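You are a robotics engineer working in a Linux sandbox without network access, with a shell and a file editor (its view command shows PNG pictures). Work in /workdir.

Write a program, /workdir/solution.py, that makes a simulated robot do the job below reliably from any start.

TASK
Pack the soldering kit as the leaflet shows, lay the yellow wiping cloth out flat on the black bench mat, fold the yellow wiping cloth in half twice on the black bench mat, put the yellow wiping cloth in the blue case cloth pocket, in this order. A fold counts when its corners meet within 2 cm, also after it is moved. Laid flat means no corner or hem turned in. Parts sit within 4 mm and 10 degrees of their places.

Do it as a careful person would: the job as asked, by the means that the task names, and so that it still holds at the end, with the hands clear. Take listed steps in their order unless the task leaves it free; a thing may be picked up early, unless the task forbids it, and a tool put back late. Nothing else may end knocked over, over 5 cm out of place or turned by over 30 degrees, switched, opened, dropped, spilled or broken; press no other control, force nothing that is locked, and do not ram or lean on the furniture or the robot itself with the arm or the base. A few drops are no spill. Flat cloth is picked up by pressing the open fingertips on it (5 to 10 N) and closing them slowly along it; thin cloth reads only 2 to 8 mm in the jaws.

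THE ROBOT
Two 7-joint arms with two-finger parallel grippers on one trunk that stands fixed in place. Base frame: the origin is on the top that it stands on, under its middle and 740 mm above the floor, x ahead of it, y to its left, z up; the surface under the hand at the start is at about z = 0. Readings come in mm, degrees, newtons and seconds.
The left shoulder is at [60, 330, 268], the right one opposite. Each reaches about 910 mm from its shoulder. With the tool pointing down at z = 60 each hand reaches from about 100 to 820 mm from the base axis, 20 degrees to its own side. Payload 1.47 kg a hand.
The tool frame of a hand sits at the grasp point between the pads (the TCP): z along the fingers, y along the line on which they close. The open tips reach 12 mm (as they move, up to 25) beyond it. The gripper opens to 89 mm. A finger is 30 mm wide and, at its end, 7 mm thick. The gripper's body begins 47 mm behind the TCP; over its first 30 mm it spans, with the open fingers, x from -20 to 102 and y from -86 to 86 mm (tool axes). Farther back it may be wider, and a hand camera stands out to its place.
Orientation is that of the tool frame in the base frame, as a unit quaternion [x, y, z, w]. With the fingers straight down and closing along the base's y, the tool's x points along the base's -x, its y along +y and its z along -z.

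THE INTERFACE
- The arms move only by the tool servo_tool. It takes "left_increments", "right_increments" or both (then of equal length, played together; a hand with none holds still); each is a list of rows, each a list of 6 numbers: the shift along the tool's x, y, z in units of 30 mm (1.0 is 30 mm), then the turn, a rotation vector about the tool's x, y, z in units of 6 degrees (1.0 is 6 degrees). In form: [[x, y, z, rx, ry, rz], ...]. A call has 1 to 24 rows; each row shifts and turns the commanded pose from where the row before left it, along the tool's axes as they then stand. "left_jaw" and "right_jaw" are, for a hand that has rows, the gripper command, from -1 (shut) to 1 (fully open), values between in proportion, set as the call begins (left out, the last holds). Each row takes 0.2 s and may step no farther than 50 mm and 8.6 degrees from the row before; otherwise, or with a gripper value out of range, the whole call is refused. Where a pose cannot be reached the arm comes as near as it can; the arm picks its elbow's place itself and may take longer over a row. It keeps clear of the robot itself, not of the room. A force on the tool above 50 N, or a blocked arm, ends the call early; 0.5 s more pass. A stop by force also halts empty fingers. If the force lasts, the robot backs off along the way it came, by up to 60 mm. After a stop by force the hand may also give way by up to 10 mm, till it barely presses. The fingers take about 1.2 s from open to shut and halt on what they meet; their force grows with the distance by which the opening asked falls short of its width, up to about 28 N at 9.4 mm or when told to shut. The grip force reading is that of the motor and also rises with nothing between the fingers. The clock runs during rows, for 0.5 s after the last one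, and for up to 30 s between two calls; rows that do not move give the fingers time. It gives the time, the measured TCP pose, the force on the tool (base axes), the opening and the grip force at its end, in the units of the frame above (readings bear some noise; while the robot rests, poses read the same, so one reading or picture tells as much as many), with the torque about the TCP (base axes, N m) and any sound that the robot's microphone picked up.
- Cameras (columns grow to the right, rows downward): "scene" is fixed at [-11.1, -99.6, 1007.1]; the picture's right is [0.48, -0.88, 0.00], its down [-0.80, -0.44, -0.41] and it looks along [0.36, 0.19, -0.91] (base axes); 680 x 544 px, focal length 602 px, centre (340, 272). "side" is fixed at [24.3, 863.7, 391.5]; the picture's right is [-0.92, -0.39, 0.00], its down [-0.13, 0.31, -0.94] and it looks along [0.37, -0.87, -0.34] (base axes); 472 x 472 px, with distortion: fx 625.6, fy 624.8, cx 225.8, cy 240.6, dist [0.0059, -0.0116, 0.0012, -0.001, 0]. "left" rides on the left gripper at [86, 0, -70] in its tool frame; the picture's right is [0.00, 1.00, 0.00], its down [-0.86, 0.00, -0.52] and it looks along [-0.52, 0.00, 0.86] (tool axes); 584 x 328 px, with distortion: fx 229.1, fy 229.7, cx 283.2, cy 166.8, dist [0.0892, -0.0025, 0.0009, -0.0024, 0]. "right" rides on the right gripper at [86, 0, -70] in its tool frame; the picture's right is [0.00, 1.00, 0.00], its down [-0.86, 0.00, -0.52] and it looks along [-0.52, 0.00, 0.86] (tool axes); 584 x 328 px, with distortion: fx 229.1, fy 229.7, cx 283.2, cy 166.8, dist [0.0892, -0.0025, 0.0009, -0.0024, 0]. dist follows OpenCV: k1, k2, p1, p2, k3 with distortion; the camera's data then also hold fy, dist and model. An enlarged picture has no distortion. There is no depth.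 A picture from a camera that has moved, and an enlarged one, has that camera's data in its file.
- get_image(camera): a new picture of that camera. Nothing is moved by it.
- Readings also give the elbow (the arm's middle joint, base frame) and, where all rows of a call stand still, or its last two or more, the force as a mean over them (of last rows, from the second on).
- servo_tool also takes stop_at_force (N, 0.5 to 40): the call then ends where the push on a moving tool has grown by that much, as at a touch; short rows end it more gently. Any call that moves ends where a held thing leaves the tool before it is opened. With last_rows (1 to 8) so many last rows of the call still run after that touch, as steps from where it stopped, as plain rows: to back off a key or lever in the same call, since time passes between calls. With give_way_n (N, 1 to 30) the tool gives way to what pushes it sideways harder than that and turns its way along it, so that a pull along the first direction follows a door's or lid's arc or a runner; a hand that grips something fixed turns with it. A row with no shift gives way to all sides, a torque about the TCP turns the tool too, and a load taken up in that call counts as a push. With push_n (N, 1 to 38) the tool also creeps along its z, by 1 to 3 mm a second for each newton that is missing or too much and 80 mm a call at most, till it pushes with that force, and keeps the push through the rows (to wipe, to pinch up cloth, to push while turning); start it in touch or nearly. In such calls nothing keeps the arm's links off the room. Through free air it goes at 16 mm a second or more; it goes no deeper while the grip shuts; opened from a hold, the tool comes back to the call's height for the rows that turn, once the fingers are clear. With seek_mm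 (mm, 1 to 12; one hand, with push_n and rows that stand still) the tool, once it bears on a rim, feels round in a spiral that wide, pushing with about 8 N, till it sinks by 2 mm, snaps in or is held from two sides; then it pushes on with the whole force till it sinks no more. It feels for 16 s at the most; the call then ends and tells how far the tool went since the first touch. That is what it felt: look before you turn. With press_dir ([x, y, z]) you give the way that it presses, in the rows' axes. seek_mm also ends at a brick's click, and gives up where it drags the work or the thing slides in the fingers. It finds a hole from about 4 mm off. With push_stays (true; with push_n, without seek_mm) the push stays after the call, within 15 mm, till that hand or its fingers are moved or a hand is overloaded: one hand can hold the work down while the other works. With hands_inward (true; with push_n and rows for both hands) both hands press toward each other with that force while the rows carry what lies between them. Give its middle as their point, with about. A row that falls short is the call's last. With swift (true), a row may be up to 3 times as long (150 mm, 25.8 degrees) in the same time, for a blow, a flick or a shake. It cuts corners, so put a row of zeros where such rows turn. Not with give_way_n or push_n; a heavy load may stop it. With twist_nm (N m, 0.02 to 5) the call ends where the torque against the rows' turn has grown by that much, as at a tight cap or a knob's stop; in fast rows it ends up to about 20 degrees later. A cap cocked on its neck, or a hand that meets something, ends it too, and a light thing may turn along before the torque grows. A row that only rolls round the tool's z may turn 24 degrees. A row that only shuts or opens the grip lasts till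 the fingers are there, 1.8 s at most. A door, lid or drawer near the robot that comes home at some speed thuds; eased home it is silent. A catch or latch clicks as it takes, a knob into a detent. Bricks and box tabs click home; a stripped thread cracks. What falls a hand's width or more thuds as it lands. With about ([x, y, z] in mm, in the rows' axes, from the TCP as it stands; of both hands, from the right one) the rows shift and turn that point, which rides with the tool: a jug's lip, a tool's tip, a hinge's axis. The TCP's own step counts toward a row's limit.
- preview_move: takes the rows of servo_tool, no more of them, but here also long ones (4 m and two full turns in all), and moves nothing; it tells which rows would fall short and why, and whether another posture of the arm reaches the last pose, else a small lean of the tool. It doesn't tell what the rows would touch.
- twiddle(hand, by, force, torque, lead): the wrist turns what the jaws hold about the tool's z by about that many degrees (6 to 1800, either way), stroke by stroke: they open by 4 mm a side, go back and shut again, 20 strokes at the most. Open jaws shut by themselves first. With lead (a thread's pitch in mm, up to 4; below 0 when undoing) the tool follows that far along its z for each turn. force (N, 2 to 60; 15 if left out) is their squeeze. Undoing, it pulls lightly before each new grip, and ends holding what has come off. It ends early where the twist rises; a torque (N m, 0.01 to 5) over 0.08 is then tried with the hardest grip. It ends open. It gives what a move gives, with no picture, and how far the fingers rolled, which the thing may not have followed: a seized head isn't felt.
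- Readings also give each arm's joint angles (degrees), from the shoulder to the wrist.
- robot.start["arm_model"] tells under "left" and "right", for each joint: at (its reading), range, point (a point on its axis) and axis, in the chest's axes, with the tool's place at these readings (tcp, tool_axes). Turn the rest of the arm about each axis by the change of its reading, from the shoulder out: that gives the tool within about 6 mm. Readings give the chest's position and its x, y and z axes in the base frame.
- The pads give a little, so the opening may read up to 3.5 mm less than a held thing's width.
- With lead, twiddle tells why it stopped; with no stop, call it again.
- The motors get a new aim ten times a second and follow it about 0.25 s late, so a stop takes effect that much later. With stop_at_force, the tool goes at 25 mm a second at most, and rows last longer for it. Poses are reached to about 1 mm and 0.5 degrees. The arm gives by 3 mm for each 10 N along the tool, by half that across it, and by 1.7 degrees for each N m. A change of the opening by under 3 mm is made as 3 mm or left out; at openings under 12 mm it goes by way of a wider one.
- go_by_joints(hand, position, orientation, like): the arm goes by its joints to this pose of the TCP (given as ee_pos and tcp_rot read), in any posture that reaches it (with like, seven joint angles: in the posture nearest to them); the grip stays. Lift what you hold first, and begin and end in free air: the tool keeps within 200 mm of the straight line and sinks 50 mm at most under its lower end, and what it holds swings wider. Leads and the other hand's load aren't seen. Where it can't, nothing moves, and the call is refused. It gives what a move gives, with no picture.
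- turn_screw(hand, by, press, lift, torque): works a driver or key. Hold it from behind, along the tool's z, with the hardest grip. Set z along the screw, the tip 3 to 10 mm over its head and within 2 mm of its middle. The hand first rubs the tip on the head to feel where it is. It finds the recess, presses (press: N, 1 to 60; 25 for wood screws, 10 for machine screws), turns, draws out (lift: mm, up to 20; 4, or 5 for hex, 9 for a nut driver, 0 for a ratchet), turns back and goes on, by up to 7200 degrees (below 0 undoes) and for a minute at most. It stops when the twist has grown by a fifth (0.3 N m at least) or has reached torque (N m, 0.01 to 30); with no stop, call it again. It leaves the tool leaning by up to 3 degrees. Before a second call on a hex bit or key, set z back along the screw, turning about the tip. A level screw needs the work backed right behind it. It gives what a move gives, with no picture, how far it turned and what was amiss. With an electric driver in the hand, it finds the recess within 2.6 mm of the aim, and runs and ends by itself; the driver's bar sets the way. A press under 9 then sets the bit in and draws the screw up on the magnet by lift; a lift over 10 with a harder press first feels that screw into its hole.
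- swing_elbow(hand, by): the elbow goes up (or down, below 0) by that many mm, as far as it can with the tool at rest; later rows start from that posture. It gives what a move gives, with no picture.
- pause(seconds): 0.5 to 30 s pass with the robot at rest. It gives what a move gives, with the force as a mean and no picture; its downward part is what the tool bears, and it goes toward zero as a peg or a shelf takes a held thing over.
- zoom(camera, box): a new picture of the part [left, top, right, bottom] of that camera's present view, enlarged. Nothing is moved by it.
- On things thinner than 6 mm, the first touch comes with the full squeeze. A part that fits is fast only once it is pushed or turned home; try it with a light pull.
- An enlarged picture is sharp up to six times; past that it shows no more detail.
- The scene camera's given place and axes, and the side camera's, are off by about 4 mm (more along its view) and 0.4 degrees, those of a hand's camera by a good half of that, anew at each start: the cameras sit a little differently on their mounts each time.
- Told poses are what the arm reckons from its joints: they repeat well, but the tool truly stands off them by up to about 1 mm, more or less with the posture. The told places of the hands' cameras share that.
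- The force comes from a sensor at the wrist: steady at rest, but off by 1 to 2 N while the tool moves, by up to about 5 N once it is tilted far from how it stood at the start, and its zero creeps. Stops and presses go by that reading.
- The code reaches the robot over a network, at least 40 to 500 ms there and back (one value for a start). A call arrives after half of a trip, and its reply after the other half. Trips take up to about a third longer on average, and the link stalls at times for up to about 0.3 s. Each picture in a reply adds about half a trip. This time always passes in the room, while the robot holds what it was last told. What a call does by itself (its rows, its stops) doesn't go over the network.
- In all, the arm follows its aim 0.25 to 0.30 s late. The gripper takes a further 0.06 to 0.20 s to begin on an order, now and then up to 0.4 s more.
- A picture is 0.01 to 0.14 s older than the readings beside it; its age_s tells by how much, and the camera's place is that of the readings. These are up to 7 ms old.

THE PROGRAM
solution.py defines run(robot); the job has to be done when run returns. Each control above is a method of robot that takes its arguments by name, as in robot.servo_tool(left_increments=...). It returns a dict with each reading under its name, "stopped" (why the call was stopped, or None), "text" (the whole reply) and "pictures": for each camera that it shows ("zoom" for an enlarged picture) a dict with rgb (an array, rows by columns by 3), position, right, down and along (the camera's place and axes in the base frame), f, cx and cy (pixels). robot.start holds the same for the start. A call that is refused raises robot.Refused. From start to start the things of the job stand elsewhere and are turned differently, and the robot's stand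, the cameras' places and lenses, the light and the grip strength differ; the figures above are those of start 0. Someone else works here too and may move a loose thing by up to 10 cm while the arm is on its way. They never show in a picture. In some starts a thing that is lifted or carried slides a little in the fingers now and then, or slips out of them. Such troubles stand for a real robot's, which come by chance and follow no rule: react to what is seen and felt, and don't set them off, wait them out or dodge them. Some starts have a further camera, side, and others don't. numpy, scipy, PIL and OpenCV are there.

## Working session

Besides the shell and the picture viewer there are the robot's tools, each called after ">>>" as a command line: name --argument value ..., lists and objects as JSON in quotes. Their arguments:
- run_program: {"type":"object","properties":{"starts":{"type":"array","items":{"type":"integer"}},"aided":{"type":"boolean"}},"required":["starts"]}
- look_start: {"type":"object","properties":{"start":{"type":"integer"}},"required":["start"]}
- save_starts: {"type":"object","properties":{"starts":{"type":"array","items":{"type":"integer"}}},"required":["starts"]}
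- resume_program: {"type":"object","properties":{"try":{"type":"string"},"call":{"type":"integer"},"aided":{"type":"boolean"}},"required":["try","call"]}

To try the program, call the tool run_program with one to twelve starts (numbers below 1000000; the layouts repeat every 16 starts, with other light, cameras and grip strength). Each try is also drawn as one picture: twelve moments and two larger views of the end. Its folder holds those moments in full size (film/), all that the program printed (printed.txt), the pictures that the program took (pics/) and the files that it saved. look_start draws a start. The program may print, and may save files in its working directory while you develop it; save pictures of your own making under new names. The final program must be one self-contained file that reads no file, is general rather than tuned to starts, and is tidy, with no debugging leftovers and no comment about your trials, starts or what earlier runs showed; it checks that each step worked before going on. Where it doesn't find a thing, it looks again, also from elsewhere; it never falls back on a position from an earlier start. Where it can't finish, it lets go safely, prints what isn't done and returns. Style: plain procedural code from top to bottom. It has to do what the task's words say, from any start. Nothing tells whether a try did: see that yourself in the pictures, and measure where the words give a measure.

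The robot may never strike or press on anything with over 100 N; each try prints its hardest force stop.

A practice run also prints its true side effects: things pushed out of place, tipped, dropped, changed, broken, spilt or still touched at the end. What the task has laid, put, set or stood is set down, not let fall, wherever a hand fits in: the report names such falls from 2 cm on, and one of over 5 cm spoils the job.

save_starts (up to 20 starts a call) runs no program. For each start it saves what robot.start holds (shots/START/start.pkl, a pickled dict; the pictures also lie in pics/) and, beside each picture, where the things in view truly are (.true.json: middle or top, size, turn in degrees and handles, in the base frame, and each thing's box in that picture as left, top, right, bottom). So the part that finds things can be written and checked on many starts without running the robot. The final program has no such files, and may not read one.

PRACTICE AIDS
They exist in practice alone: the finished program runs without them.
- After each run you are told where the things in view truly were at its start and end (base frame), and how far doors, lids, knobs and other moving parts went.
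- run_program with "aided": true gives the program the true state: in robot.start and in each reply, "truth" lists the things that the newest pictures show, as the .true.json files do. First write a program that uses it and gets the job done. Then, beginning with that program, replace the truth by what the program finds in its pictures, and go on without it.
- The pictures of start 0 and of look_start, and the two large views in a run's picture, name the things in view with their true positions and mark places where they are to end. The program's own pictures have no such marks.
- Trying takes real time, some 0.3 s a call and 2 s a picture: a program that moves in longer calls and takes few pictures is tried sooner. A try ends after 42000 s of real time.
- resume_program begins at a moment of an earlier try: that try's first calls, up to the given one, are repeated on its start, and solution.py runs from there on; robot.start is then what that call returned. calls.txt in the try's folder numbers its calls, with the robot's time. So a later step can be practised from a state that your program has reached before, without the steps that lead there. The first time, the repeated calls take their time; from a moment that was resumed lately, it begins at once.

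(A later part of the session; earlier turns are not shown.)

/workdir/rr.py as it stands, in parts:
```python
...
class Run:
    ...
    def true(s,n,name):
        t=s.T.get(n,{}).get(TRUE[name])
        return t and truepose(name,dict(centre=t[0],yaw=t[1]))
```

```bash
cd /workdir && cat src/a_head.py src/b_vision.py src/d_motion.py; cat e0.py; cat ex.sh; cat build.sh
```

```text
"""Packs the soldering kit, lays the wiping cloth flat, folds it twice and stows it.

Lengths are in mm and angles in degrees. A thing's pose is a 4 x 4 matrix. A hand's
stance is (x, y, z, yaw, tilt, roll): at zero the fingers point down and the hand camera
is on the robot's side; a positive tilt raises the camera.
"""
import math

import cv2
import numpy as np
from scipy.ndimage import gaussian_filter1d, map_coordinates
from scipy.optimize import least_squares
from scipy.spatial.transform import Rotation


# ---------------------------------------------------------------- geometry

def turn(axis, degrees):
    return Rotation.from_euler(axis, degrees, degrees=True).as_matrix()


def frame(place=(0, 0, 0), rotation=np.eye(3)):
    pose = np.eye(4)
    pose[:3, :3], pose[:3, 3] = rotation, place
    return pose


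def apply(pose, points):
    return np.asarray(points, float) @ pose[:3, :3].T + pose[:3, 3]


def nudge(step):
    """The pose for a small shift and rotation vector."""
    return frame(step[:3], Rotation.from_rotvec(step[3:], degrees=True).as_matrix())


def heading(pose):
    return math.degrees(math.atan2(pose[1, 0], pose[0, 0]))


def unit(vectors):
    return vectors / (np.linalg.norm(vectors, axis=-1, keepdims=True) + 1e-9)


def lattice(*axes):
    return np.stack(np.meshgrid(*axes, indexing='ij'), -1).reshape(-1, len(axes)).astype(float)


def lathe(*rings):
    """Vertices of a round body from its (height, radius) rings."""
    a = np.linspace(0, 2 * np.pi, 32, endpoint=False)
    return np.vstack([np.c_[r * np.cos(a), r * np.sin(a), 0 * a + z] for z, r in rings])


def brick(x, y, z):
    """Vertices of a box that stands on the origin."""
    return lattice([-x / 2, x / 2], [-y / 2, y / 2], [0, z])


# ---------------------------------------------------------------- the things of the job

# Each part: its coloured convex pieces, its size, its recess in the case and the height
# on it that the fingertips reach down to. They are listed in the leaflet's order.
PARTS = {
    'gel bottle': dict(
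        pieces=[('blue', lathe((62, 11), (75, 11), (76, 10))),
                ('white', lathe((0, 15.7), (1, 16.5), (57, 16.5), (62, 11.5)))],
        size=(33, 33, 76), recess=(-30.2, 12.9, 18.2), tips=40),
    'gas can': dict(
        pieces=[('orange', lathe((0, 18.8), (1, 19.7), (84, 19.7), (90, 14))),
                ('black', lathe((90, 12.4), (105, 12.4), (106, 11.4)))],
        size=(40, 40, 106), recess=(-30.2, 73.9, 21.3), tips=55),
    'red brush': dict(
        pieces=[('red', lathe((0, 9.7), (2, 11.2), (69, 11.2), (72, 9))),
                ('white', lathe((73, 1.6), (95, 1.6))), ('black', lathe((96, 8.7), (120, 8.7)))],
        size=(22, 22, 120), recess=(-30.2, -38.1, 12.2), tips=40),
    'blue brush': dict(
        pieces=[('blue', lathe((0, 9.7), (2, 11.2), (69, 11.2), (72, 9))),
                ('white', lathe((73, 1.6), (95, 1.6))), ('black', lathe((96, 10.7), (120, 10.7)))],
        size=(22, 22, 120), recess=(-30.2, -82, 12.2), tips=40),
    'tape spool': dict(
        pieces=[('white', lathe((22, 20.8), (23.2, 20.8), (24, 20))), ('red', lathe((2, 20.4), (22, 20.4))),
                ('black', lathe((24, 11.4)))],
        size=(41, 41, 24), recess=(-92.2, -73, 22.1), tips=12),
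    'solder reel': dict(
        pieces=[('green', lathe((39, 23.3), (41, 23.3), (42, 22.3))), ('green', lathe((0, 23.2), (3, 23.2)))],
        size=(47, 47, 42), recess=(-92.2, -4.1, 24.7), tips=18),
    'flux tin': dict(
        pieces=[('ochre', lathe((23, 26.2), (30, 26.2), (31, 25.2)))],
        size=(52, 52, 31), recess=(-92.2, 69.8, 27.4), tips=15),
    'olive box': dict(
        pieces=[('tan', brick(31.6, 55.6, 27.8))],
        size=(32, 56, 28), recess=(-149.1, -55, 17.5, 29.5), tips=14),
    'abrasive block': dict(
        pieces=[('brown', brick(31.4, 77.4, 25.7))],
        size=(32, 78, 26), recess=(-149.1, 47.8, 17.5, 40.5), tips=13),
}
CASE_HALF = (180, 110)
CASE_WALL = 4
CASE_RIM = 38
CASE_FLOOR = 4
HIGH_FOAM, LOW_FOAM = 36, 18
HIGH_FOAM_X = (-57.4, -3.4)
MAT_HALF = (167.5, 190)
MAT_TOP = 2

# Each colour's hue and its tolerance.
COLOURS = {'orange': (26, 10), 'red': (2, 13), 'brown': (10, 13), 'tan': (36, 11), 'ochre': (42, 9),
           'yellow': (48, 11), 'green': (140, 28), 'blue': (218, 20)}


def is_round(name):
    return len(PARTS[name]['recess']) == 3


def foam_top(name):
    return HIGH_FOAM if PARTS[name]['recess'][0] > HIGH_FOAM_X[0] else LOW_FOAM


def seat(name, case):
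    """The pose of a part when it sits in its recess."""
    return case @ frame((*PARTS[name]['recess'][:2], CASE_FLOOR))


def hull_of(name):
    """Vertices of the plain solid that encloses a part."""
    x, y, z = PARTS[name]['size']
    return lathe((0, x / 2), (z, x / 2)) if is_round(name) else brick(x, y, z)


# ---------------------------------------------------------------- pictures

def white_gains(rgb):
    """Channel gains that turn a camera's greys neutral."""
    pixels = rgb.reshape(-1, 3)[::7].astype(float) + 1
    gains = np.ones(3)
    for share in (50, 40, 30):
        lit = pixels[(pixels.max(1) > 60) & (pixels.max(1) < 245)]
        tint = np.ptp(lit * gains, axis=1) / lit.max(1)
        grey = lit[tint <= np.percentile(tint, share)]
        gains = np.median(grey.mean(1, keepdims=True) / grey, 0)
    return gains


def prepare(picture, gains, mount):
    """A view: the picture in neutral colours, with its camera's corrected pose."""
    view = {key: picture[key] for key in ('f', 'cx', 'cy')}
    view['fy'] = picture.get('fy', picture['f'])
    view['dist'] = picture.get('dist', np.zeros(5))
    axes = np.column_stack([picture['right'], picture['down'], picture['along']])
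    view['pose'] = frame(picture['position'], axes) @ mount
    view['rgb'] = cv2.GaussianBlur((picture['rgb'] * gains).astype(np.float32), (0, 0), 0.8)
    view['masks'] = {}
    return view


def project(view, points, camera=None):
    camera = view['pose'] if camera is None else camera
    local = (np.asarray(points, float) - camera[:3, 3]) @ camera[:3, :3]
    depth = np.maximum(local[..., 2], 1)
    x, y = np.clip(local[..., 0] / depth, -3, 3), np.clip(local[..., 1] / depth, -3, 3)
    k1, k2, p1, p2, k3 = view['dist']
    r2 = x * x + y * y
    radial = 1 + r2 * (k1 + r2 * (k2 + r2 * k3))
    u = x * radial + 2 * p1 * x * y + p2 * (r2 + 2 * x * x)
    v = y * radial + p1 * (r2 + 2 * y * y) + 2 * p2 * x * y
    return np.stack([view['f'] * u + view['cx'], view['fy'] * v + view['cy']], -1)


def in_view(view, pixels, margin=2):
    return ((pixels > margin) & (pixels < np.array(view['rgb'].shape[1::-1]) - margin)).all(-1)


def pixels_per_mm(view, points):
    return view['f'] / np.maximum((points - view['pose'][:3, 3]) @ view['pose'][:3, 2], 20)


def ramp(value, middle, width):
    return np.clip((value - middle) / width + 0.5, 0, 1)


def mask(view, colour):
    """How much each pixel has the colour; a clear difference amounts to about 1."""
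    if colour not in view['masks']:
        rgb = view['rgb']
        top, low = rgb.max(2), rgb.min(2)
        if colour == 'white':
            value = np.log(low + 10) / 1.3
        elif colour == 'black':
            value = -np.log(top + 10) / 1.3
        elif colour == 'mat':
            value = ramp(-top / (np.percentile(top, 6) + 5), -1.4, .4)
        elif colour == 'not foam':
            red = rgb[..., 0] - 0.6 * np.maximum(rgb[..., 2] - rgb[..., 0], 0)
            value = -np.sqrt(np.maximum(red, 14)) / 3.5
        else:
            hue, tolerance = COLOURS[colour]
            off = np.abs((cv2.cvtColor(rgb, cv2.COLOR_RGB2HSV)[..., 0] - hue + 180) % 360 - 180)
            value = ramp(-off, -tolerance, 6) * ramp((top - low) / (top + 40), .26, .16)
        view['masks'][colour] = value.astype(np.float32)
    return view['masks'][colour]


def sample(image, pixels):
    return map_coordinates(image, [pixels[..., 1] - .5, pixels[..., 0] - .5], order=1, mode='nearest')


def bench_map(view, image, corner, shape, step, height):
    """The picture laid onto a level plane: rows run along x and columns along y."""
    points = lattice(np.arange(shape[0]) * step + corner[0], np.arange(shape[1]) * step + corner[1], [height])
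    pixels = project(view, points)
    return (sample(image, pixels) * in_view(view, pixels)).reshape(shape).astype(np.float32)


def cover(view, solids):
    """The pixels that these convex solids hide."""
    hidden = np.zeros(view['rgb'].shape[:2], np.float32)
    for vertices in solids:
        cv2.fillConvexPoly(hidden, cv2.convexHull(project(view, vertices).astype(np.int32)), 1)
    return hidden


# ---------------------------------------------------------------- fitting models to edges

def outline(view, pose, vertices):
    """Points along a convex solid's outline (own frame), with outward normals in the picture."""
    pixels = project(view, apply(pose, vertices)).astype(np.float32)
    ring = cv2.convexHull(pixels, returnPoints=False)[:, 0]
    ring = np.r_[ring, ring[0]]
    along = np.r_[0, np.cumsum(np.linalg.norm(np.diff(vertices[ring], axis=0), axis=1))]
    marks = np.arange(1, along[-1], 2.0)
    if not len(marks):
        return np.empty((0, 3)), np.empty((0, 2))
    points, ahead = (np.column_stack([np.interp(marks + shift, along, axis, period=along[-1])
                                      for axis in vertices[ring].T]) for shift in (-0.2, 0.2))
    here = project(view, apply(pose, points))
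    normals = unit(project(view, apply(pose, ahead)) - here) @ [[0, -1], [1, 0]]
    return points, normals * np.sign(((here - pixels.mean(0)) * normals).sum(1, keepdims=True))


def part_edges(name, hidden=None):
    """A function that lists the part's visible edges as (colour, points, normals)."""
    def edges(view, pose):
        pieces = sorted(PARTS[name]['pieces'],
                        key=lambda piece: np.linalg.norm(apply(pose, piece[1].mean(0)) - view['pose'][:3, 3]))
        found = []
        for index, (colour, vertices) in enumerate(pieces):
            points, normals = outline(view, pose, vertices)
            pixels = project(view, apply(pose, points))
            free = sample(cover(view, [apply(pose, near) for _, near in pieces[:index]]), pixels) < .5
            found.append((colour, points[free], normals[free]))
        return found
    return edges


def level_edges(colour, points, outward, solids=()):
    """The same for level edges; outward points away from the colour."""
    def edges(view, pose):
        here = project(view, apply(pose, points))
        normals = unit(project(view, apply(pose, points + np.cross(outward, [0, 0, 1]))) - here) @ [[0, -1], [1, 0]]
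        normals *= np.sign(((project(view, apply(pose, points + outward)) - here) * normals).sum(1, keepdims=True))
        free = sample(cv2.dilate(cover(view, solids), np.ones((7, 7))), here) < .5
        return [(colour, points[free], normals[free])]
    return edges


def rectangle(x, y, half_x, half_y, z, count=10):
    """Points on a level rectangle's sides, and their outward directions."""
    t = np.linspace(-.85, .85, count)
    sides = [(np.c_[0 * t + s, t], [s, 0, 0]) for s in (-1, 1)] + [(np.c_[t, 0 * t + s], [0, s, 0]) for s in (-1, 1)]
    points = np.vstack([np.c_[side * [half_x, half_y] + [x, y], 0 * t + z] for side, _ in sides])
    return points, np.repeat([way for _, way in sides], count, 0).astype(float)


def case_edges(solids=()):
    """The rims of the recesses and of the foam."""
    points, outward = [], []
    for name, part in PARTS.items():
        x, y, *half = part['recess']
        if is_round(name):
            spokes = lathe((0, 1))
            rim = spokes * half[0] + [x, y, foam_top(name)], spokes
        else:
            rim = rectangle(x, y, *half, foam_top(name))
        points.append(rim[0])
        outward.append(rim[1])
    inner_x, inner_y = np.array(CASE_HALF) - CASE_WALL
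    step, pocket = HIGH_FOAM_X
    for near, far, z in ((-inner_x, step, LOW_FOAM), (step, pocket, HIGH_FOAM)):
        rim, ways = rectangle((near + far) / 2, 0, (far - near) / 2, inner_y, z, 14)
        keep = np.abs(rim[:, 0] - step) > 1
        points.append(rim[keep])
        outward.append(-ways[keep])
    return level_edges('not foam', np.vstack(points), np.vstack(outward), solids)


def match_edges(view, pose, edges, reach):
    """Where the picture shows each model edge, within reach (mm) of where it is expected."""
    steps = np.linspace(-1, 1, 41)
    found, expected = [], 0
    for colour, points, normals in edges(view, pose):
        world = apply(pose, points)
        scale = pixels_per_mm(view, world)
        span = np.maximum(reach * scale, 2.5)
        here = project(view, world)
        lines = here[:, None] + normals[:, None] * (span[:, None] * steps)[..., None]
        seen = in_view(view, lines).all(1)
        way = normals[:, None]
        gap = way * np.maximum(2.5, .12 * span)[:, None, None]
        fall = sample(mask(view, colour), lines - gap) - sample(mask(view, colour), lines + gap)
        gap = way * np.maximum(.7, .04 * span)[:, None, None]
        contrast = np.linalg.norm([sample(channel, lines - gap) - sample(channel, lines + gap)
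                                   for channel in view['rgb'].transpose(2, 0, 1)], axis=0)
        merit = gaussian_filter1d(np.clip(fall, 0, .4) * contrast, 1, axis=1) * (1 - .3 * steps ** 2)
        best = merit.argmax(1)
        rows = np.arange(len(points))
        good = seen & (fall[rows, best] > .15) & (best > 0) & (best < len(steps) - 1)
        found.append((points[good], lines[rows, best][good], (normals / scale[:, None])[good]))
        expected += seen.sum()
    return [np.concatenate(column) for column in zip(*found)], expected


def snap(views, edges, pose, freedom, reach, mount_freedom=(0,) * 6, pivot=np.eye(4)):
    """Fits a model to the edges in some views of one camera.

    freedom tells how far the pose may be off along and about the axes of a pivot on the model,
    mount_freedom the same for the camera. Returns the pose, the camera's correction and the share of
    the model's edges that the pictures bear out.
    """
    spread = np.r_[freedom, mount_freedom].astype(float)
    free = spread > 0

    def unpack(x):
        step = np.zeros(12)
        step[free] = x * spread[free]
        return pose @ pivot @ nudge(step[:6]) @ np.linalg.inv(pivot), nudge(step[6:])

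    def misfit(x, matches):
        fitted, mount = unpack(x)
        return np.concatenate([((project(view, apply(fitted, points), view['pose'] @ mount) - pixels) * normals).sum(1)
                               for view, ((points, pixels, normals), _) in zip(views, matches)])

    x = np.zeros(free.sum())
    for window in [reach] + [w for w in (10, 7, 5, 3.5, 2.5, 1.5) if w <= reach] + [1.5]:
        fitted, mount = unpack(x)
        matches = [match_edges({**view, 'pose': view['pose'] @ mount}, fitted, edges, window) for view in views]
        if sum(len(match[0][0]) for match in matches) < 12:
            return pose, np.eye(4), 0.0
        soft = window / 5

        def residuals(x):
            off = misfit(x, matches)
            return np.r_[np.sign(off) * np.sqrt(np.log1p((off / soft) ** 2)), x]
        x = least_squares(residuals, x, diff_step=None, max_nfev=25).x
    tolerance = max(0.7, 0.8 / float(pixels_per_mm(views[0], pose[:3, 3])))
    support = (np.abs(misfit(x, matches)) < tolerance).sum() / max(sum(match[1] for match in matches), 30)
    return (*unpack(x), float(support))


# ---------------------------------------------------------------- moving the hands

HANDS = ('left', 'right')
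SIDE = {'left': 1, 'right': -1}
DOWN = np.diag([-1.0, 1, -1])
FULL_OPENING = 89
FINGER_HALF = 15
REST_JOINTS = [33, -42, -52, 112, -32, 96, -163]
UP = np.array([0, 0, 1.0, 0, 0, 0])


class Unfinished(Exception):
    """A step can't be done; the text tells what is left."""


def other(hand):
    return 'right' if hand == 'left' else 'left'


def pose_of(stance):
    x, y, z, yaw, tilt, roll = stance
    return frame((x, y, z), turn('ZXY', (yaw, roll, tilt)) @ DOWN)


def stance_of(pose, hand):
    """The stance for a tool pose, with the yaw within the range of that hand's wrist."""
    yaw, roll, tilt = Rotation.from_matrix(pose[:3, :3] @ DOWN).as_euler('ZXY', degrees=True)
    yaw = SIDE[hand] * ((SIDE[hand] * yaw + 70) % 360 - 70)
    return np.r_[pose[:3, 3], yaw, tilt, roll]


def tool(job, hand):
    reading = job['reading']
    return frame(reading[hand + '_ee_pos'], Rotation.from_quat(reading[hand + '_tcp_rot']).as_matrix())


def stance(job, hand):
    return stance_of(tool(job, hand), hand)


def opening(job, hand):
    return job['reading'][hand + '_opening']


def tip_reach(width):
    """How far the fingertips reach beyond the TCP at an opening."""
    return math.sqrt(55 ** 2 - (width / 2 - 9) ** 2) - 30


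def rows_through(stances):
    poses = [pose_of(each) for each in stances]
    steps = [np.linalg.inv(a) @ b for a, b in zip(poses, poses[1:])]
    return [[*map(float, step[:3, 3] / 30), *map(float, Rotation.from_matrix(step[:3, :3]).as_rotvec(degrees=True) / 6)]
            for step in steps]


def follow(job, paths, **options):
    """Plays each hand's stances, one a row. Returns why it was stopped, or None."""
    rows = {hand: rows_through([stance(job, hand), *path]) for hand, path in paths.items()}
    for first in range(0, max(map(len, rows.values())), 24):
        calls = {hand + '_increments': each[first:first + 24] for hand, each in rows.items()}
        job['reading'] = job['robot'].servo_tool(**calls, **options)
        if job['reading']['stopped']:
            return job['reading']['stopped']
    return None


def move(job, goals, speed=150, **options):
    """Takes each hand straight to its stance, easing in and out."""
    starts = {hand: stance(job, hand) for hand in goals}
    spans = [np.abs(goals[hand] - starts[hand]) for hand in goals]
    count = math.ceil(max(max(np.linalg.norm(span[:3]) / (speed * .2), span[3:].sum() / 6.5) for span in spans) + .01)
    if 'stop_at_force' in options or count < 3:
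        shares = np.arange(1, count + 1) / count
    else:
        pace = np.r_[.3, .7, np.ones(count - 2), .7, .3]
        shares = np.cumsum(pace) / pace.sum()
    return follow(job, {hand: starts[hand] + np.outer(shares, goals[hand] - starts[hand]) for hand in goals}, **options)


def set_jaws(job, widths, **options):
    calls = {hand + '_increments': [[0.0] * 6] for hand in widths}
    calls.update({hand + '_jaw': float(np.clip(2 * width / FULL_OPENING - 1, -1, 1)) for hand, width in widths.items()})
    job['reading'] = job['robot'].servo_tool(**calls, **options)


def hindrance(job, hand, stances):
    """None if the arm can follow these stances from where it is, else 'end' or 'way'."""
    path = [stance(job, hand)]
    for goal in stances:
        count = math.ceil(np.abs(goal - path[-1])[3:].sum() / 70 + .01)
        path += list(np.linspace(path[-1], goal, count + 1)[1:])
    try:
        text = job['robot'].preview_move(**{hand + '_increments': rows_through(path)[:24]})['text']
    except job['robot'].Refused:
        return 'way'
    if 'fall short' not in text:
        return None
    log('   cannot', hand, [list(map(int, each)) for each in stances], job['reading'][hand + '_joint angles'], text)
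    return 'end' if 'no clear posture' in text else 'way'


def first_in_reach(job, hand, ways, before=(), after=()):
    """The first of these ways that the arm can follow, or None."""
    for way in ways:
        reason = hindrance(job, hand, [*before, *way, *after])
        if reason != 'way':
            return None if reason else way
    return None


# ---------------------------------------------------------------- keeping clear

def hand_boxes(width):
    """The gripper, its camera and the wrist as (low, high) corners in the tool frame."""
    half, tip = width / 2, tip_reach(width)
    fingers = [[(-FINGER_HALF, half, tip - 25), (FINGER_HALF, half + 9, tip)],
               [(-FINGER_HALF, half, tip - 48), (FINGER_HALF, half + 15, tip - 25)],
               [(-FINGER_HALF, half, -85), (FINGER_HALF, half + 41, tip - 48)]]
    mirrored = [[(low[0], -high[1], low[2]), (high[0], -low[1], high[2])] for low, high in fingers]
    body = [[(-20, -55, -80), (20, 55, -47)], [(-38, -58, -150), (38, 58, -80)], [(-55, -55, -300), (55, 55, -150)],
            [(68, -18, -100), (102, 18, -50)], [(30, -10, -135), (80, 10, -80)]]
    return np.array(fingers + mirrored + body, float)


def box_corners(boxes):
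    return np.array([lattice(*box.T) for box in boxes])


def surface(name):
    """Points all over a part, in its own frame."""
    x, y, z = PARTS[name]['size']
    heights = np.linspace(0, z, int(z // 10) + 2)
    if is_round(name):
        return np.vstack([lathe(*[(h, x / 2) for h in heights])[::2], lathe((z, x / 5))[::8]])
    return lattice(np.linspace(-x / 2, x / 2, 5), np.linspace(-y / 2, y / 2, 10), heights)


def case_surface():
    points = lattice(np.linspace(-CASE_HALF[0], CASE_HALF[0], 37), np.linspace(-CASE_HALF[1], CASE_HALF[1], 23), [0])
    points[:, 2] = case_height(points)
    return points


def case_height(points):
    """The height of the case's foam, walls or pocket floor at places in its own frame."""
    x, y = points[..., 0], points[..., 1]
    pocket = (x > HIGH_FOAM_X[1] + 4) & (x < CASE_HALF[0] - CASE_WALL) & (np.abs(y) < CASE_HALF[1] - CASE_WALL)
    return np.select([pocket, x > HIGH_FOAM_X[0] - 4], [CASE_FLOOR, CASE_RIM], LOW_FOAM + CASE_RIM - HIGH_FOAM)


def leaflet_surface():
    """The space of the leaflet, which leans back from the mat's far edge, in the mat's frame."""
    points = lattice([0], np.arange(-230, 221, 15), np.arange(0, 271, 15))
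    points[:, 0] = MAT_HALF[0] + 5 + .48 * points[:, 2]
    return points


def obstacles(job, but=None):
    clouds = [apply(job['case'], case_surface()), apply(job['mat'], leaflet_surface()), job['cloth']]
    return np.vstack(clouds + [apply(pose, surface(name)) for name, pose in job['parts'].items() if name != but])


def gap(pose, boxes, points):
    """The least distance of boxes that ride with the tool from the points and the bench."""
    local = (points - pose[:3, 3]) @ pose[:3, :3]
    local = local[(np.abs(local - [0, 0, -100]) < [150, 130, 240]).all(1)]
    outside = np.maximum(np.maximum(boxes[:, :1] - local, local - boxes[:, 1:]), 0)
    middles, halves = boxes.mean(1), np.ptp(boxes, axis=1) / 2
    lowest = (apply(pose, middles)[:, 2] - halves @ np.abs(pose[2, :3])).min() - MAT_TOP
    return min(np.linalg.norm(outside, axis=2).min(initial=50), lowest)


def route(start, goal, boxes, points, via=None):
    """The lowest clear way up, across and down from one stance to another."""
    for height in np.arange(max(start[2], goal[2]), 400, 12):
        corners = [np.r_[each[:2], height, each[3:]] for each in (start, goal)]
        if via is not None:
            corners.insert(1, np.r_[via, height, (start[3:] + goal[3:]) / 2])
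        legs = [np.linspace(a, b, int(np.abs(b - a).sum() / 25) + 2) for a, b in zip(corners, corners[1:])]
        if all(gap(pose_of(each), boxes, points) > 12 for each in np.vstack(legs)):
            break
    return corners + [goal]


def routes(hand, start, goal, boxes, points, vias=()):
    """Routes in order of preference: low and short ones first, then ones that bend away from the arm's foot."""
    def cost(way):
        return way[0][2] + .2 * np.linalg.norm(np.diff(np.array(way)[:, :2], axis=0), axis=1).sum()
    yield from sorted((route(start, goal, boxes, points, via) for via in (None, *vias)), key=cost)[:2]
    middle = (start[:2] + goal[:2]) / 2
    for shift in ((70, -30), (130, -90)):
        yield route(start, goal, boxes, points, middle + np.array(shift) * [1, SIDE[hand]])


def go_along(job, hand, stances, speed=200):
    for goal in stances:
        if np.abs(goal - stance(job, hand)).max() > 2:
            stopped = move(job, {hand: goal}, speed)
            if stopped:
                return stopped
    return None


def travel(job, hand, goal):
    """Takes an empty hand to a stance by a clear route. Returns whether it got there."""
    goal = np.array(goal, float)
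    way = route(stance(job, hand), goal, hand_boxes(opening(job, hand)), obstacles(job))
    return not go_along(job, hand, way) and np.abs(stance(job, hand) - goal).max() < 5


def parking(hand):
    return np.array([330, 590 * SIDE[hand], 370, 30 * SIDE[hand], 0, 0], float)


def park(job, hands=HANDS):
    """Raises the hands and takes them out to the sides, clear of the work and of the cameras."""
    for hand in hands:
        here = stance(job, hand)
        if here[2] < 250:
            travel(job, hand, np.r_[np.clip(here[0], 300, 400), here[1], 260, here[3], 0, 0])
    goals = {hand: parking(hand) for hand in hands if np.abs(stance(job, hand) - parking(hand)).max() > 10}
    if goals:
        move(job, goals, 220)
    for hand in hands:
        if np.abs(np.subtract(job['reading'][hand + '_joint angles'], REST_JOINTS)).max() > 40:
            rest = pose_of(parking(hand))
            log('  rewinding', hand, job['reading'][hand + '_joint angles'])
            try:
                job['reading'] = job['robot'].go_by_joints(
                    hand=hand, position=rest[:3, 3].tolist(), like=REST_JOINTS,
                    orientation=Rotation.from_matrix(rest[:3, :3]).as_quat().tolist())
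            except job['robot'].Refused as refusal:
                log('  refused', refusal)
                continue
import base64
def restore(robot):
    job = pickle.loads(base64.b64decode(_JOB))
    for c in job['cameras'].values(): c['rgb'] = np.zeros(c['rgb'], np.float32)
    job['robot'] = Spy(robot)
    job['reading'] = job['robot'].pause(seconds=.5)
    return job
def truth_cloth(job, camera='scene', label=''):
    if camera == 'scene':
        whole = job['cameras'][camera]
        px = project(whole, block_around(job['mat'] @ frame((0, -40, 0)), (190, 240), 30)) if label[:1] != 'P' else project(whole, block_around(job['case'], (190, 130), 30))
        size = np.array([680, 544]); half = min(max(np.ptp(px, axis=0) / size), 1) * size / 2
        mid = np.clip((px.min(0) + px.max(0)) / 2, half, size - half)
        r = job['robot'].zoom(camera='scene', box=[int(v) for v in np.r_[mid - half, mid + half]])
    else:
        r = job['robot'].get_image(camera=camera)
    for t in r.get('truth') or []:
        if t['name'] == 'yellow wiping cloth':
            log(label, {k: (np.array(v).astype(int).tolist() if isinstance(v, list) else v) for k, v in t.items() if k not in ('box', 'name', 'corners')})
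            return np.array(t['own_corners'])
    log(label, 'no truth')
def A(*a): return np.array(a, float)
def press_shut(job, hands, force=7):
    rows = {h + '_increments': [[0.0] * 6] * 2 for h in hands}
    job['reading'] = job['robot'].servo_tool(**rows, push_n=force)
    rows = {h + '_increments': [[0.0] * 6] * 7 for h in hands}
    job['reading'] = job['robot'].servo_tool(**rows, push_n=force, **{h + '_jaw': -1.0 for h in hands})
    log('pinch', [(stance(job, h), opening(job, h), job['reading'][h + '_force']) for h in hands], job['reading']['stopped'])
def goto(job, goals, speed=150):
    s = move(job, goals, speed)
    off = {h: np.abs(stance(job, h) - g).max() for h, g in goals.items()}
    if s or max(off.values()) > 3: log('OFF', s, {h: stance(job, h) - g for h, g in goals.items()})
#!/bin/sh
# ex.sh RUN efile : embed the job state of RUN, then build with efile
cd /workdir; python3 - $1 > /tmp/state.py <<'P'
import pickle,sys,base64
j=pickle.load(open('runs/%s/job.pkl'%sys.argv[1],'rb'))
for c in j['cameras'].values(): c['rgb']=c['rgb'].shape; c['masks']={}
print('_JOB=%r'%base64.b64encode(pickle.dumps(j)))
P
cat e0.py >> /tmp/state.py; cat $2 >> /tmp/state.py; ./build.sh /tmp/state.py
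#!/bin/sh
# build.sh [extra file]: development build (with logging); the final one leaves out z_dev
cd /workdir; cat src/[a-z]_*.py $1 > solution.py; python3 -c "import solution"
```

```bash
cd /workdir && cat src/e_look.py src/y_run.py src/z_dev.py e4.py
```

```text
# ---------------------------------------------------------------- looking

def take(job, camera, around=None):
    """A new view from a camera, enlarged around some points if they are given."""
    if around is None:
        picture = job['robot'].get_image(camera=camera)['pictures'][camera]
    else:
        whole = job['cameras'][camera]
        mounted = tool(job, camera) @ whole['pose'] if camera in HANDS else whole['pose']
        pixels, size = project(whole, around, mounted), np.array(whole['rgb'].shape[1::-1])
        half = np.minimum(max(*(np.ptp(pixels, axis=0) / size), 1 / 6), 1) * size / 2
        middle = np.clip((pixels.min(0) + pixels.max(0)) / 2, half, size - half)
        box = [int(value) for value in np.r_[middle - half, middle + half]]
        picture = job['robot'].zoom(camera=camera, box=box)['pictures']['zoom']
    return prepare(picture, job['gains'][camera], job['mounts'][camera])


def block_around(pose, half, height):
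    return apply(pose, brick(2 * half[0], 2 * half[1], height))


def hiding(job, hand=None):
    """The solids that may hide some of the case: the parts and a looking hand's fingers."""
    solids = [apply(pose, hull_of(name)) for name, pose in job['parts'].items()]
    if hand in HANDS:
        solids += list(apply(tool(job, hand), box_corners(hand_boxes(opening(job, hand))[:6])))
    return solids


def view_stance(hand, place, yaw, height):
    """A stance from which the hand's camera looks down on a place."""
    back = turn('z', yaw) @ [.4 * (height + 70) - 86, 0, 0]
    return np.r_[place[:2] - back[:2], height, yaw, 0, 0]


def survey_case(job):
    """Finds the case and the mat, and with the case sets the cameras' errors right."""
    park(job)
    scene = take(job, 'scene')
    (job['case'], case_support), (job['mat'], mat_support) = find_case(scene), find_mat(scene)
    for y in (300, 0, -300):
        if min(case_support, mat_support) > .35:
            break
        hand = 'left' if y >= 0 else 'right'
        move(job, {hand: np.array([230, y, 380, 0, 0, 0.0])})
        view = take(job, hand)
        job['case'], case_support = max((job['case'], case_support), find_case(view), key=lambda found: found[1])
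        job['mat'], mat_support = max((job['mat'], mat_support), find_mat(view), key=lambda found: found[1])
        park(job)
    if min(case_support, mat_support) < .25:
        raise Unfinished('the case or the mat was not found')

    foam = job['case'] @ frame((-80, 0, 0))
    views = []
    for yaw in (180, 90, 0):
        travel(job, 'left', view_stance('left', np.maximum(foam[:3, 3], [285, -np.inf, 0]), yaw, 175))
        views.append(take(job, 'left', block_around(foam, (105, 115), HIGH_FOAM)))
    guess = find_case(views[-1])[0]
    job['case'], mount, support = snap(views, case_edges(), guess, (20, 20, 0, 0, 0, 5), 10, (2, 2, 2, .2, .2, .2))
    if support < .6:
        raise Unfinished('the case could not be measured')
    job['mounts']['left'] = mount
    park(job)
    calibrate(job, 'scene', (4, 4, 6, .4, .4, .4))
    travel(job, 'right', (*apply(job['case'], (-50, -150, 170)), -90, 45, 0))
    calibrate(job, 'right', (2, 2, 2, .2, .2, .2))


def calibrate(job, camera, freedom):
    view = take(job, camera, block_around(job['case'] @ frame((-70, 0, 0)), (115, 115), HIGH_FOAM))
    _, mount, support = snap([view], case_edges(hiding(job, camera)), job['case'], (0,) * 6, 15, freedom)
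    log('calibrate', camera, support, mount[:3, 3])
    if support > .25:
        job['mounts'][camera] = job['mounts'][camera] @ mount


def loose(job):
    return [name for name in PARTS if name not in job['packed']]


def work_area(job):
    """A test for places where a loose part can be: on or near the mat, short of the leaflet."""
    def inside(places):
        x, y, _ = apply(np.linalg.inv(job['mat']), places).T
        return (x > -MAT_HALF[0] - 120) & (x < MAT_HALF[0] + 10) & (np.abs(y) < MAT_HALF[1] + 120)
    return inside


def track(job, view, name, area=None, least=.5):
    """Updates a part's pose from a view. Returns whether the view shows the part."""
    shown = name in job['parts'] and in_view(view, project(view, job['parts'][name][:3, 3]))
    pose, sure = refit(view, name, job['parts'][name], 5) if shown else (None, 0)
    if sure < .6:
        pose, sure = max((pose, sure), find_part(view, name, area=area or work_area(job)), key=lambda found: found[1])
    if sure > least:
        job['parts'][name] = pose
    return sure > least


def lookouts(job):
    """Views of the mat and of the case from the hands' cameras, taken one by one as they are asked for."""
    for hand, base, place, yaw in (('left', 'mat', (-70, 30), 90), ('right', 'mat', (-70, -60), -90),
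                                   ('left', 'mat', (0, 0), 0), ('left', 'case', (0, 0), 90)):
        park(job, [other(hand)])
        travel(job, hand, view_stance(hand, apply(job[base], (*place, 0)), yaw, 230))
        yield take(job, hand)


def survey_parts(job, names):
    """Finds the named parts, from the scene camera or else from the hands' cameras. Returns the missing ones."""
    park(job)
    view = take(job, 'scene', block_around(job['mat'] @ frame((-20, 0, 0)), np.add(MAT_HALF, 30), 60))
    job['mat'] = max((job['mat'], .3), find_mat(view), key=lambda found: found[1])[0]
    cloth = bench_map(view, mask(view, 'yellow'), BENCH_CORNER, tuple(BENCH_SIZE // 8), 8, 10) > .5
    cells = np.argwhere(cv2.morphologyEx(cloth.astype(np.uint8), cv2.MORPH_OPEN, np.ones((9, 9))))
    job['cloth'] = np.c_[cells * 8 + BENCH_CORNER, np.full(len(cells), 12)]
    missing = [name for name in names if not track(job, view, name)]
    for view in lookouts(job) if missing else ():
        missing = [name for name in missing if not track(job, view, name)]
        if not missing:
            break
    return missing

# ---------------------------------------------------------------- the job

def begin(robot):
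    """What the program knows, as it stands at the start."""
    job = dict(robot=robot, reading=robot.start, gains={}, mounts={}, cameras={}, parts={}, packed=[],
               cloth=np.empty((0, 3)))
    for camera in ('scene', *HANDS):
        picture = robot.start['pictures'][camera]
        job['gains'][camera], job['mounts'][camera] = white_gains(picture['rgb']), np.eye(4)
        whole = job['cameras'][camera] = prepare(picture, job['gains'][camera], np.eye(4))
        if camera in HANDS:
            whole['pose'] = np.linalg.inv(tool(job, camera)) @ whole['pose']
    return job


def run(robot):
    job = begin(robot)
    try:
        pack_kit(job)
    except Unfinished as problem:
        print('Not done:', problem)
    park(job)
    take(job, 'scene')
    pickle.dump({k: v for k, v in job.items() if k != 'robot'}, open('job.pkl', 'wb'))


import pickle, traceback, time, os
np.set_printoptions(precision=1, suppress=True, linewidth=200)
_T0 = time.time()
_STATE = {}
def log(*a):
    with open('log.txt', 'a') as f:
        print('[%4d %5.1f #%d]' % (time.time() - _T0, _STATE.get('time', 0), _STATE.get('n', 0)), *[round(x, 2) if isinstance(x, float) else x for x in a], file=f)
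def start_number():
    return int(os.getcwd().split('start')[-1].split('_')[0].split('/')[0])
class Spy:
    def __init__(self, robot):
        self.robot, self.start, self.Refused = robot, robot.start, robot.Refused
    def __getattr__(self, name):
        def call(**k):
            t = time.time()
            _STATE['n'] = _STATE.get('n', 0) + 1
            r = getattr(self.robot, name)(**k)
            _STATE['time'] = r.get('time', _STATE.get('time', 0))
            with open('spy.txt', 'a') as f:
                print('#%d %s real %.1f sim %.1f' % (_STATE['n'], name, time.time() - t, _STATE['time']), {a: (len(b) if 'incr' in a else b) for a, b in k.items()},
                      r['text'].replace('\n', ' | ') if name not in ('get_image', 'zoom') else '', file=f)
            if r.get('truth'):
                with open('truth.txt', 'a') as f:
                    print(_STATE['n'], repr([(t['name'], t.get('centre', t.get('top')), t.get('yaw'), t.get('tilt'), t.get('own_corners')) for t in r['truth']]), file=f)
            return r
        return call
_run = run
def run(robot):
    _run(Spy(robot))
def arc(job, ends, height, count=16):
    starts = {h: stance(job, h) for h in ends}
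    t = np.linspace(0, 1, count + 1)[1:]
    share = (1 - np.cos(np.pi * t)) / 2
    s = follow(job, {h: starts[h] + np.outer(share, ends[h] - starts[h]) + np.outer(height * np.sin(np.pi * t) ** 1.5, UP) for h in ends})
    log('arc', s, [stance(job, h) - ends[h] for h in ends])

def run(robot):
    job = restore(robot)
    c = truth_cloth(job, label='start')
    fr, fl = c[2], c[3]
    W = 22
    z = tip_reach(W) + 7
    set_jaws(job, {'left': W, 'right': W})
    g = {'right': A(fr[0] - 14, fr[1] + 18, z, -90, 0, 0), 'left': A(fl[0] - 16, fl[1] - 12, z, 0, 0, 0)}
    goto(job, {h: s + 200 * UP for h, s in g.items()}, 220)
    goto(job, g)
    press_shut(job, HANDS)
    m = job['mat'][:3, 3]
    half = 114
    def both(x, z, y=m[1], half=half): return {'left': A(x, y + half, z, 0, 0, 0), 'right': A(x, y - half, z, -90, 0, 0)}
    goto(job, both(400, 120, -225, 110))
    goto(job, both(300, 325, -200))
    truth_cloth(job, 'left', 'hanging')
    goto(job, both(170, 325))
    job['robot'].pause(seconds=1)
    truth_cloth(job, 'scene', 'hanging')
    goto(job, both(170, 292), 100)
    goto(job, both(415, 55), 100)
    goto(job, both(445, 30), 60)
    truth_cloth(job, 'left', 'laid')
    set_jaws(job, {'left': 34, 'right': 34})
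    goto(job, both(445, 120))
    goto(job, {'left': A(330, 250, 300, 90, 0, 0), 'right': A(330, -250, 300, -90, 0, 0)}, 220)
    c = truth_cloth(job, label='flat')
    nl, nr, fr, fl = c
    set_jaws(job, {'left': W, 'right': W})
    g = {'right': A(fr[0] - 10, fr[1] + 16, z, -90, 0, 0), 'left': A(fl[0] - 10, fl[1] - 16, z, 90, 0, 0)}
    goto(job, {h: s + 100 * UP for h, s in g.items()}, 220)
    goto(job, g)
    press_shut(job, HANDS)
    truth_cloth(job, 'left', 'pinched')
    e = {'right': A(nr[0] + 16, nr[1] + 16, z + 2, -90, 0, 0), 'left': A(nl[0] + 16, nl[1] - 16, z + 2, 90, 0, 0)}
    arc(job, e, 100, 22)
    truth_cloth(job, 'left', 'over')
    set_jaws(job, {'left': 30, 'right': 30})
    goto(job, {h: s + 60 * UP for h, s in e.items()}, 80)
    truth_cloth(job, 'left', 'released')
    goto(job, {'left': A(330, 300, 300, 90, 0, 0), 'right': A(330, -300, 300, -90, 0, 0)}, 220)
    truth_cloth(job, label='fold 1')
```

View /workdir/start0/pics/000_scene.png

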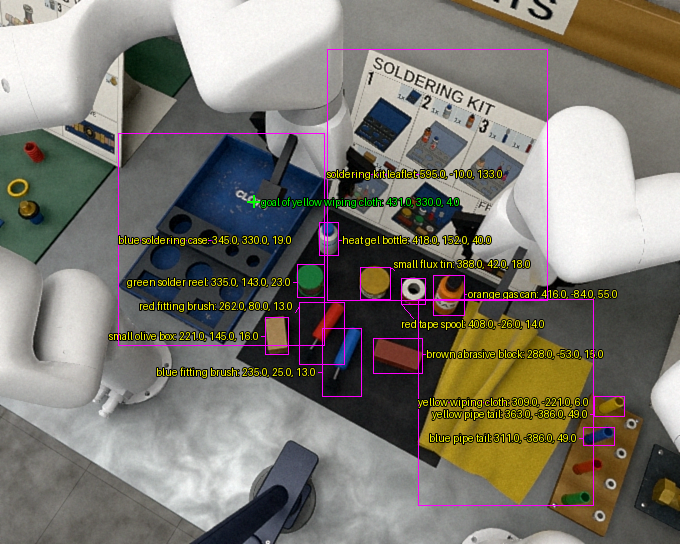

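```bash
cd /workdir
python3 - <<'E'
import json
for t in json.load(open('shots/0/pics/000_scene.true.json')) if False else []: pass
import glob
f=glob.glob('shots/0/**/*scene*.true.json',recursive=True)[0]
d=json.load(open(f))
for t in (d if isinstance(d,list) else d.get('things',d)): print(t)
E
nproc; ls runs | tail -30
```

```text
{'name': 'orange gas can', 'centre': [416.0, -84.0, 55.0], 'size': [39.0, 39.0, 106.0], 'yaw': -84.0, 'tilt': 0, 'foot_top_z': [2.0, 108.0], 'box': [433, 275, 464, 315]}
{'name': 'heat gel bottle', 'centre': [418.0, 152.0, 40.0], 'size': [33.0, 33.0, 76.0], 'yaw': -45.0, 'tilt': 0, 'foot_top_z': [2.0, 78.0], 'box': [319, 222, 338, 255]}
{'name': 'red fitting brush', 'centre': [262.0, 80.0, 13.0], 'size': [22.0, 22.0, 120.0], 'yaw': -93.0, 'tilt': 90, 'foot_top_z': [2.0, 24.0], 'box': [299, 302, 344, 364]}
{'name': 'blue fitting brush', 'centre': [235.0, 25.0, 13.0], 'size': [22.0, 22.0, 120.0], 'yaw': -85.0, 'tilt': 90, 'foot_top_z': [2.0, 24.0], 'box': [322, 328, 361, 396]}
{'name': 'small flux tin', 'centre': [388.0, 42.0, 18.0], 'size': [51.0, 51.0, 31.0], 'yaw': 101.0, 'tilt': 0, 'foot_top_z': [2.0, 33.0], 'box': [360, 267, 390, 299]}
{'name': 'green solder reel', 'centre': [335.0, 143.0, 23.0], 'size': [46.0, 46.0, 42.0], 'yaw': 116.0, 'tilt': 0, 'foot_top_z': [2.0, 44.0], 'box': [297, 264, 324, 297]}
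{'name': 'red tape spool', 'centre': [408.0, -26.0, 14.0], 'size': [40.0, 40.0, 24.0], 'yaw': -177.0, 'tilt': 0, 'foot_top_z': [2.0, 26.0], 'box': [401, 278, 425, 304]}
{'name': 'brown abrasive block', 'centre': [288.0, -53.0, 15.0], 'size': [78.0, 32.0, 26.0], 'yaw': -81.0, 'tilt': 0, 'foot_top_z': [2.0, 28.0], 'box': [373, 338, 422, 373]}
{'name': 'small olive box', 'centre': [221.0, 145.0, 16.0], 'size': [56.0, 32.0, 28.0], 'yaw': 37.0, 'tilt': 0, 'foot_top_z': [2.0, 30.0], 'box': [265, 317, 288, 354]}
{'name': 'yellow wiping cloth', 'centre': [309.0, -221.0, 6.0], 'corners': [[168.0, -327.0, 1.0], [441.0, -354.0, 1.0], [446.0, -119.0, 4.0], [175.0, -148.0, 3.0]], 'top_z': 31.0, 'own_corners': [[175.0, -148.0, 3.0], [168.0, -327.0, 1.0], [441.0, -354.0, 1.0], [446.0, -119.0, 4.0]], 'lies_open': 0.64, 'box': [418, 299, 593, 505]}
{'name': 'black bench mat', 'top': [322.0, 0.0, 2.0], 'size': [380.0, 335.0], 'yaw': 90.0}
{'name': 'blue case cloth pocket', 'top': [431.0, 330.0, 4.0], 'size': [212.0, 179.0], 'yaw': 90.0}
{'name': 'soldering kit leaflet', 'centre': [595.0, -10.0, 133.0], 'size': [420.0, 193.0, 265.0], 'yaw': -90.0, 'tilt': 0, 'foot_top_z': [0.0, 265.0], 'box': [327, 49, 547, 300]}
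{'name': 'yellow pipe tail', 'centre': [363.0, -386.0, 49.0], 'size': [15.0, 15.0, 85.0], 'yaw': 90.0, 'tilt': 0, 'foot_top_z': [6.0, 91.0], 'box': [594, 396, 624, 416]}
{'name': 'blue pipe tail', 'centre': [311.0, -386.0, 49.0], 'size': [15.0, 15.0, 85.0], 'yaw': 90.0, 'tilt': 0, 'foot_top_z': [6.0, 91.0], 'box': [583, 427, 614, 445]}
{'name': 'blue soldering case', 'centre': [345.0, 330.0, 19.0], 'size': [220.0, 360.0, 38.0], 'yaw': -90.0, 'tilt': 0, 'foot_top_z': [0.0, 38.0], 'box': [118, 133, 324, 345]}
2
009_start5
009_start6
009_start7
009_start9
010_start0
010_start112
010_start16
010_start32
010_start48
010_start64
010_start80
010_start96
011_start0
011_start10
011_start11
011_start12
011_start13
011_start14
011_start2
011_start3
011_start5
011_start8
012_start12
013_start12
014_start0
014_start16
014_start32
014_start48
014_start64
014_start80
```

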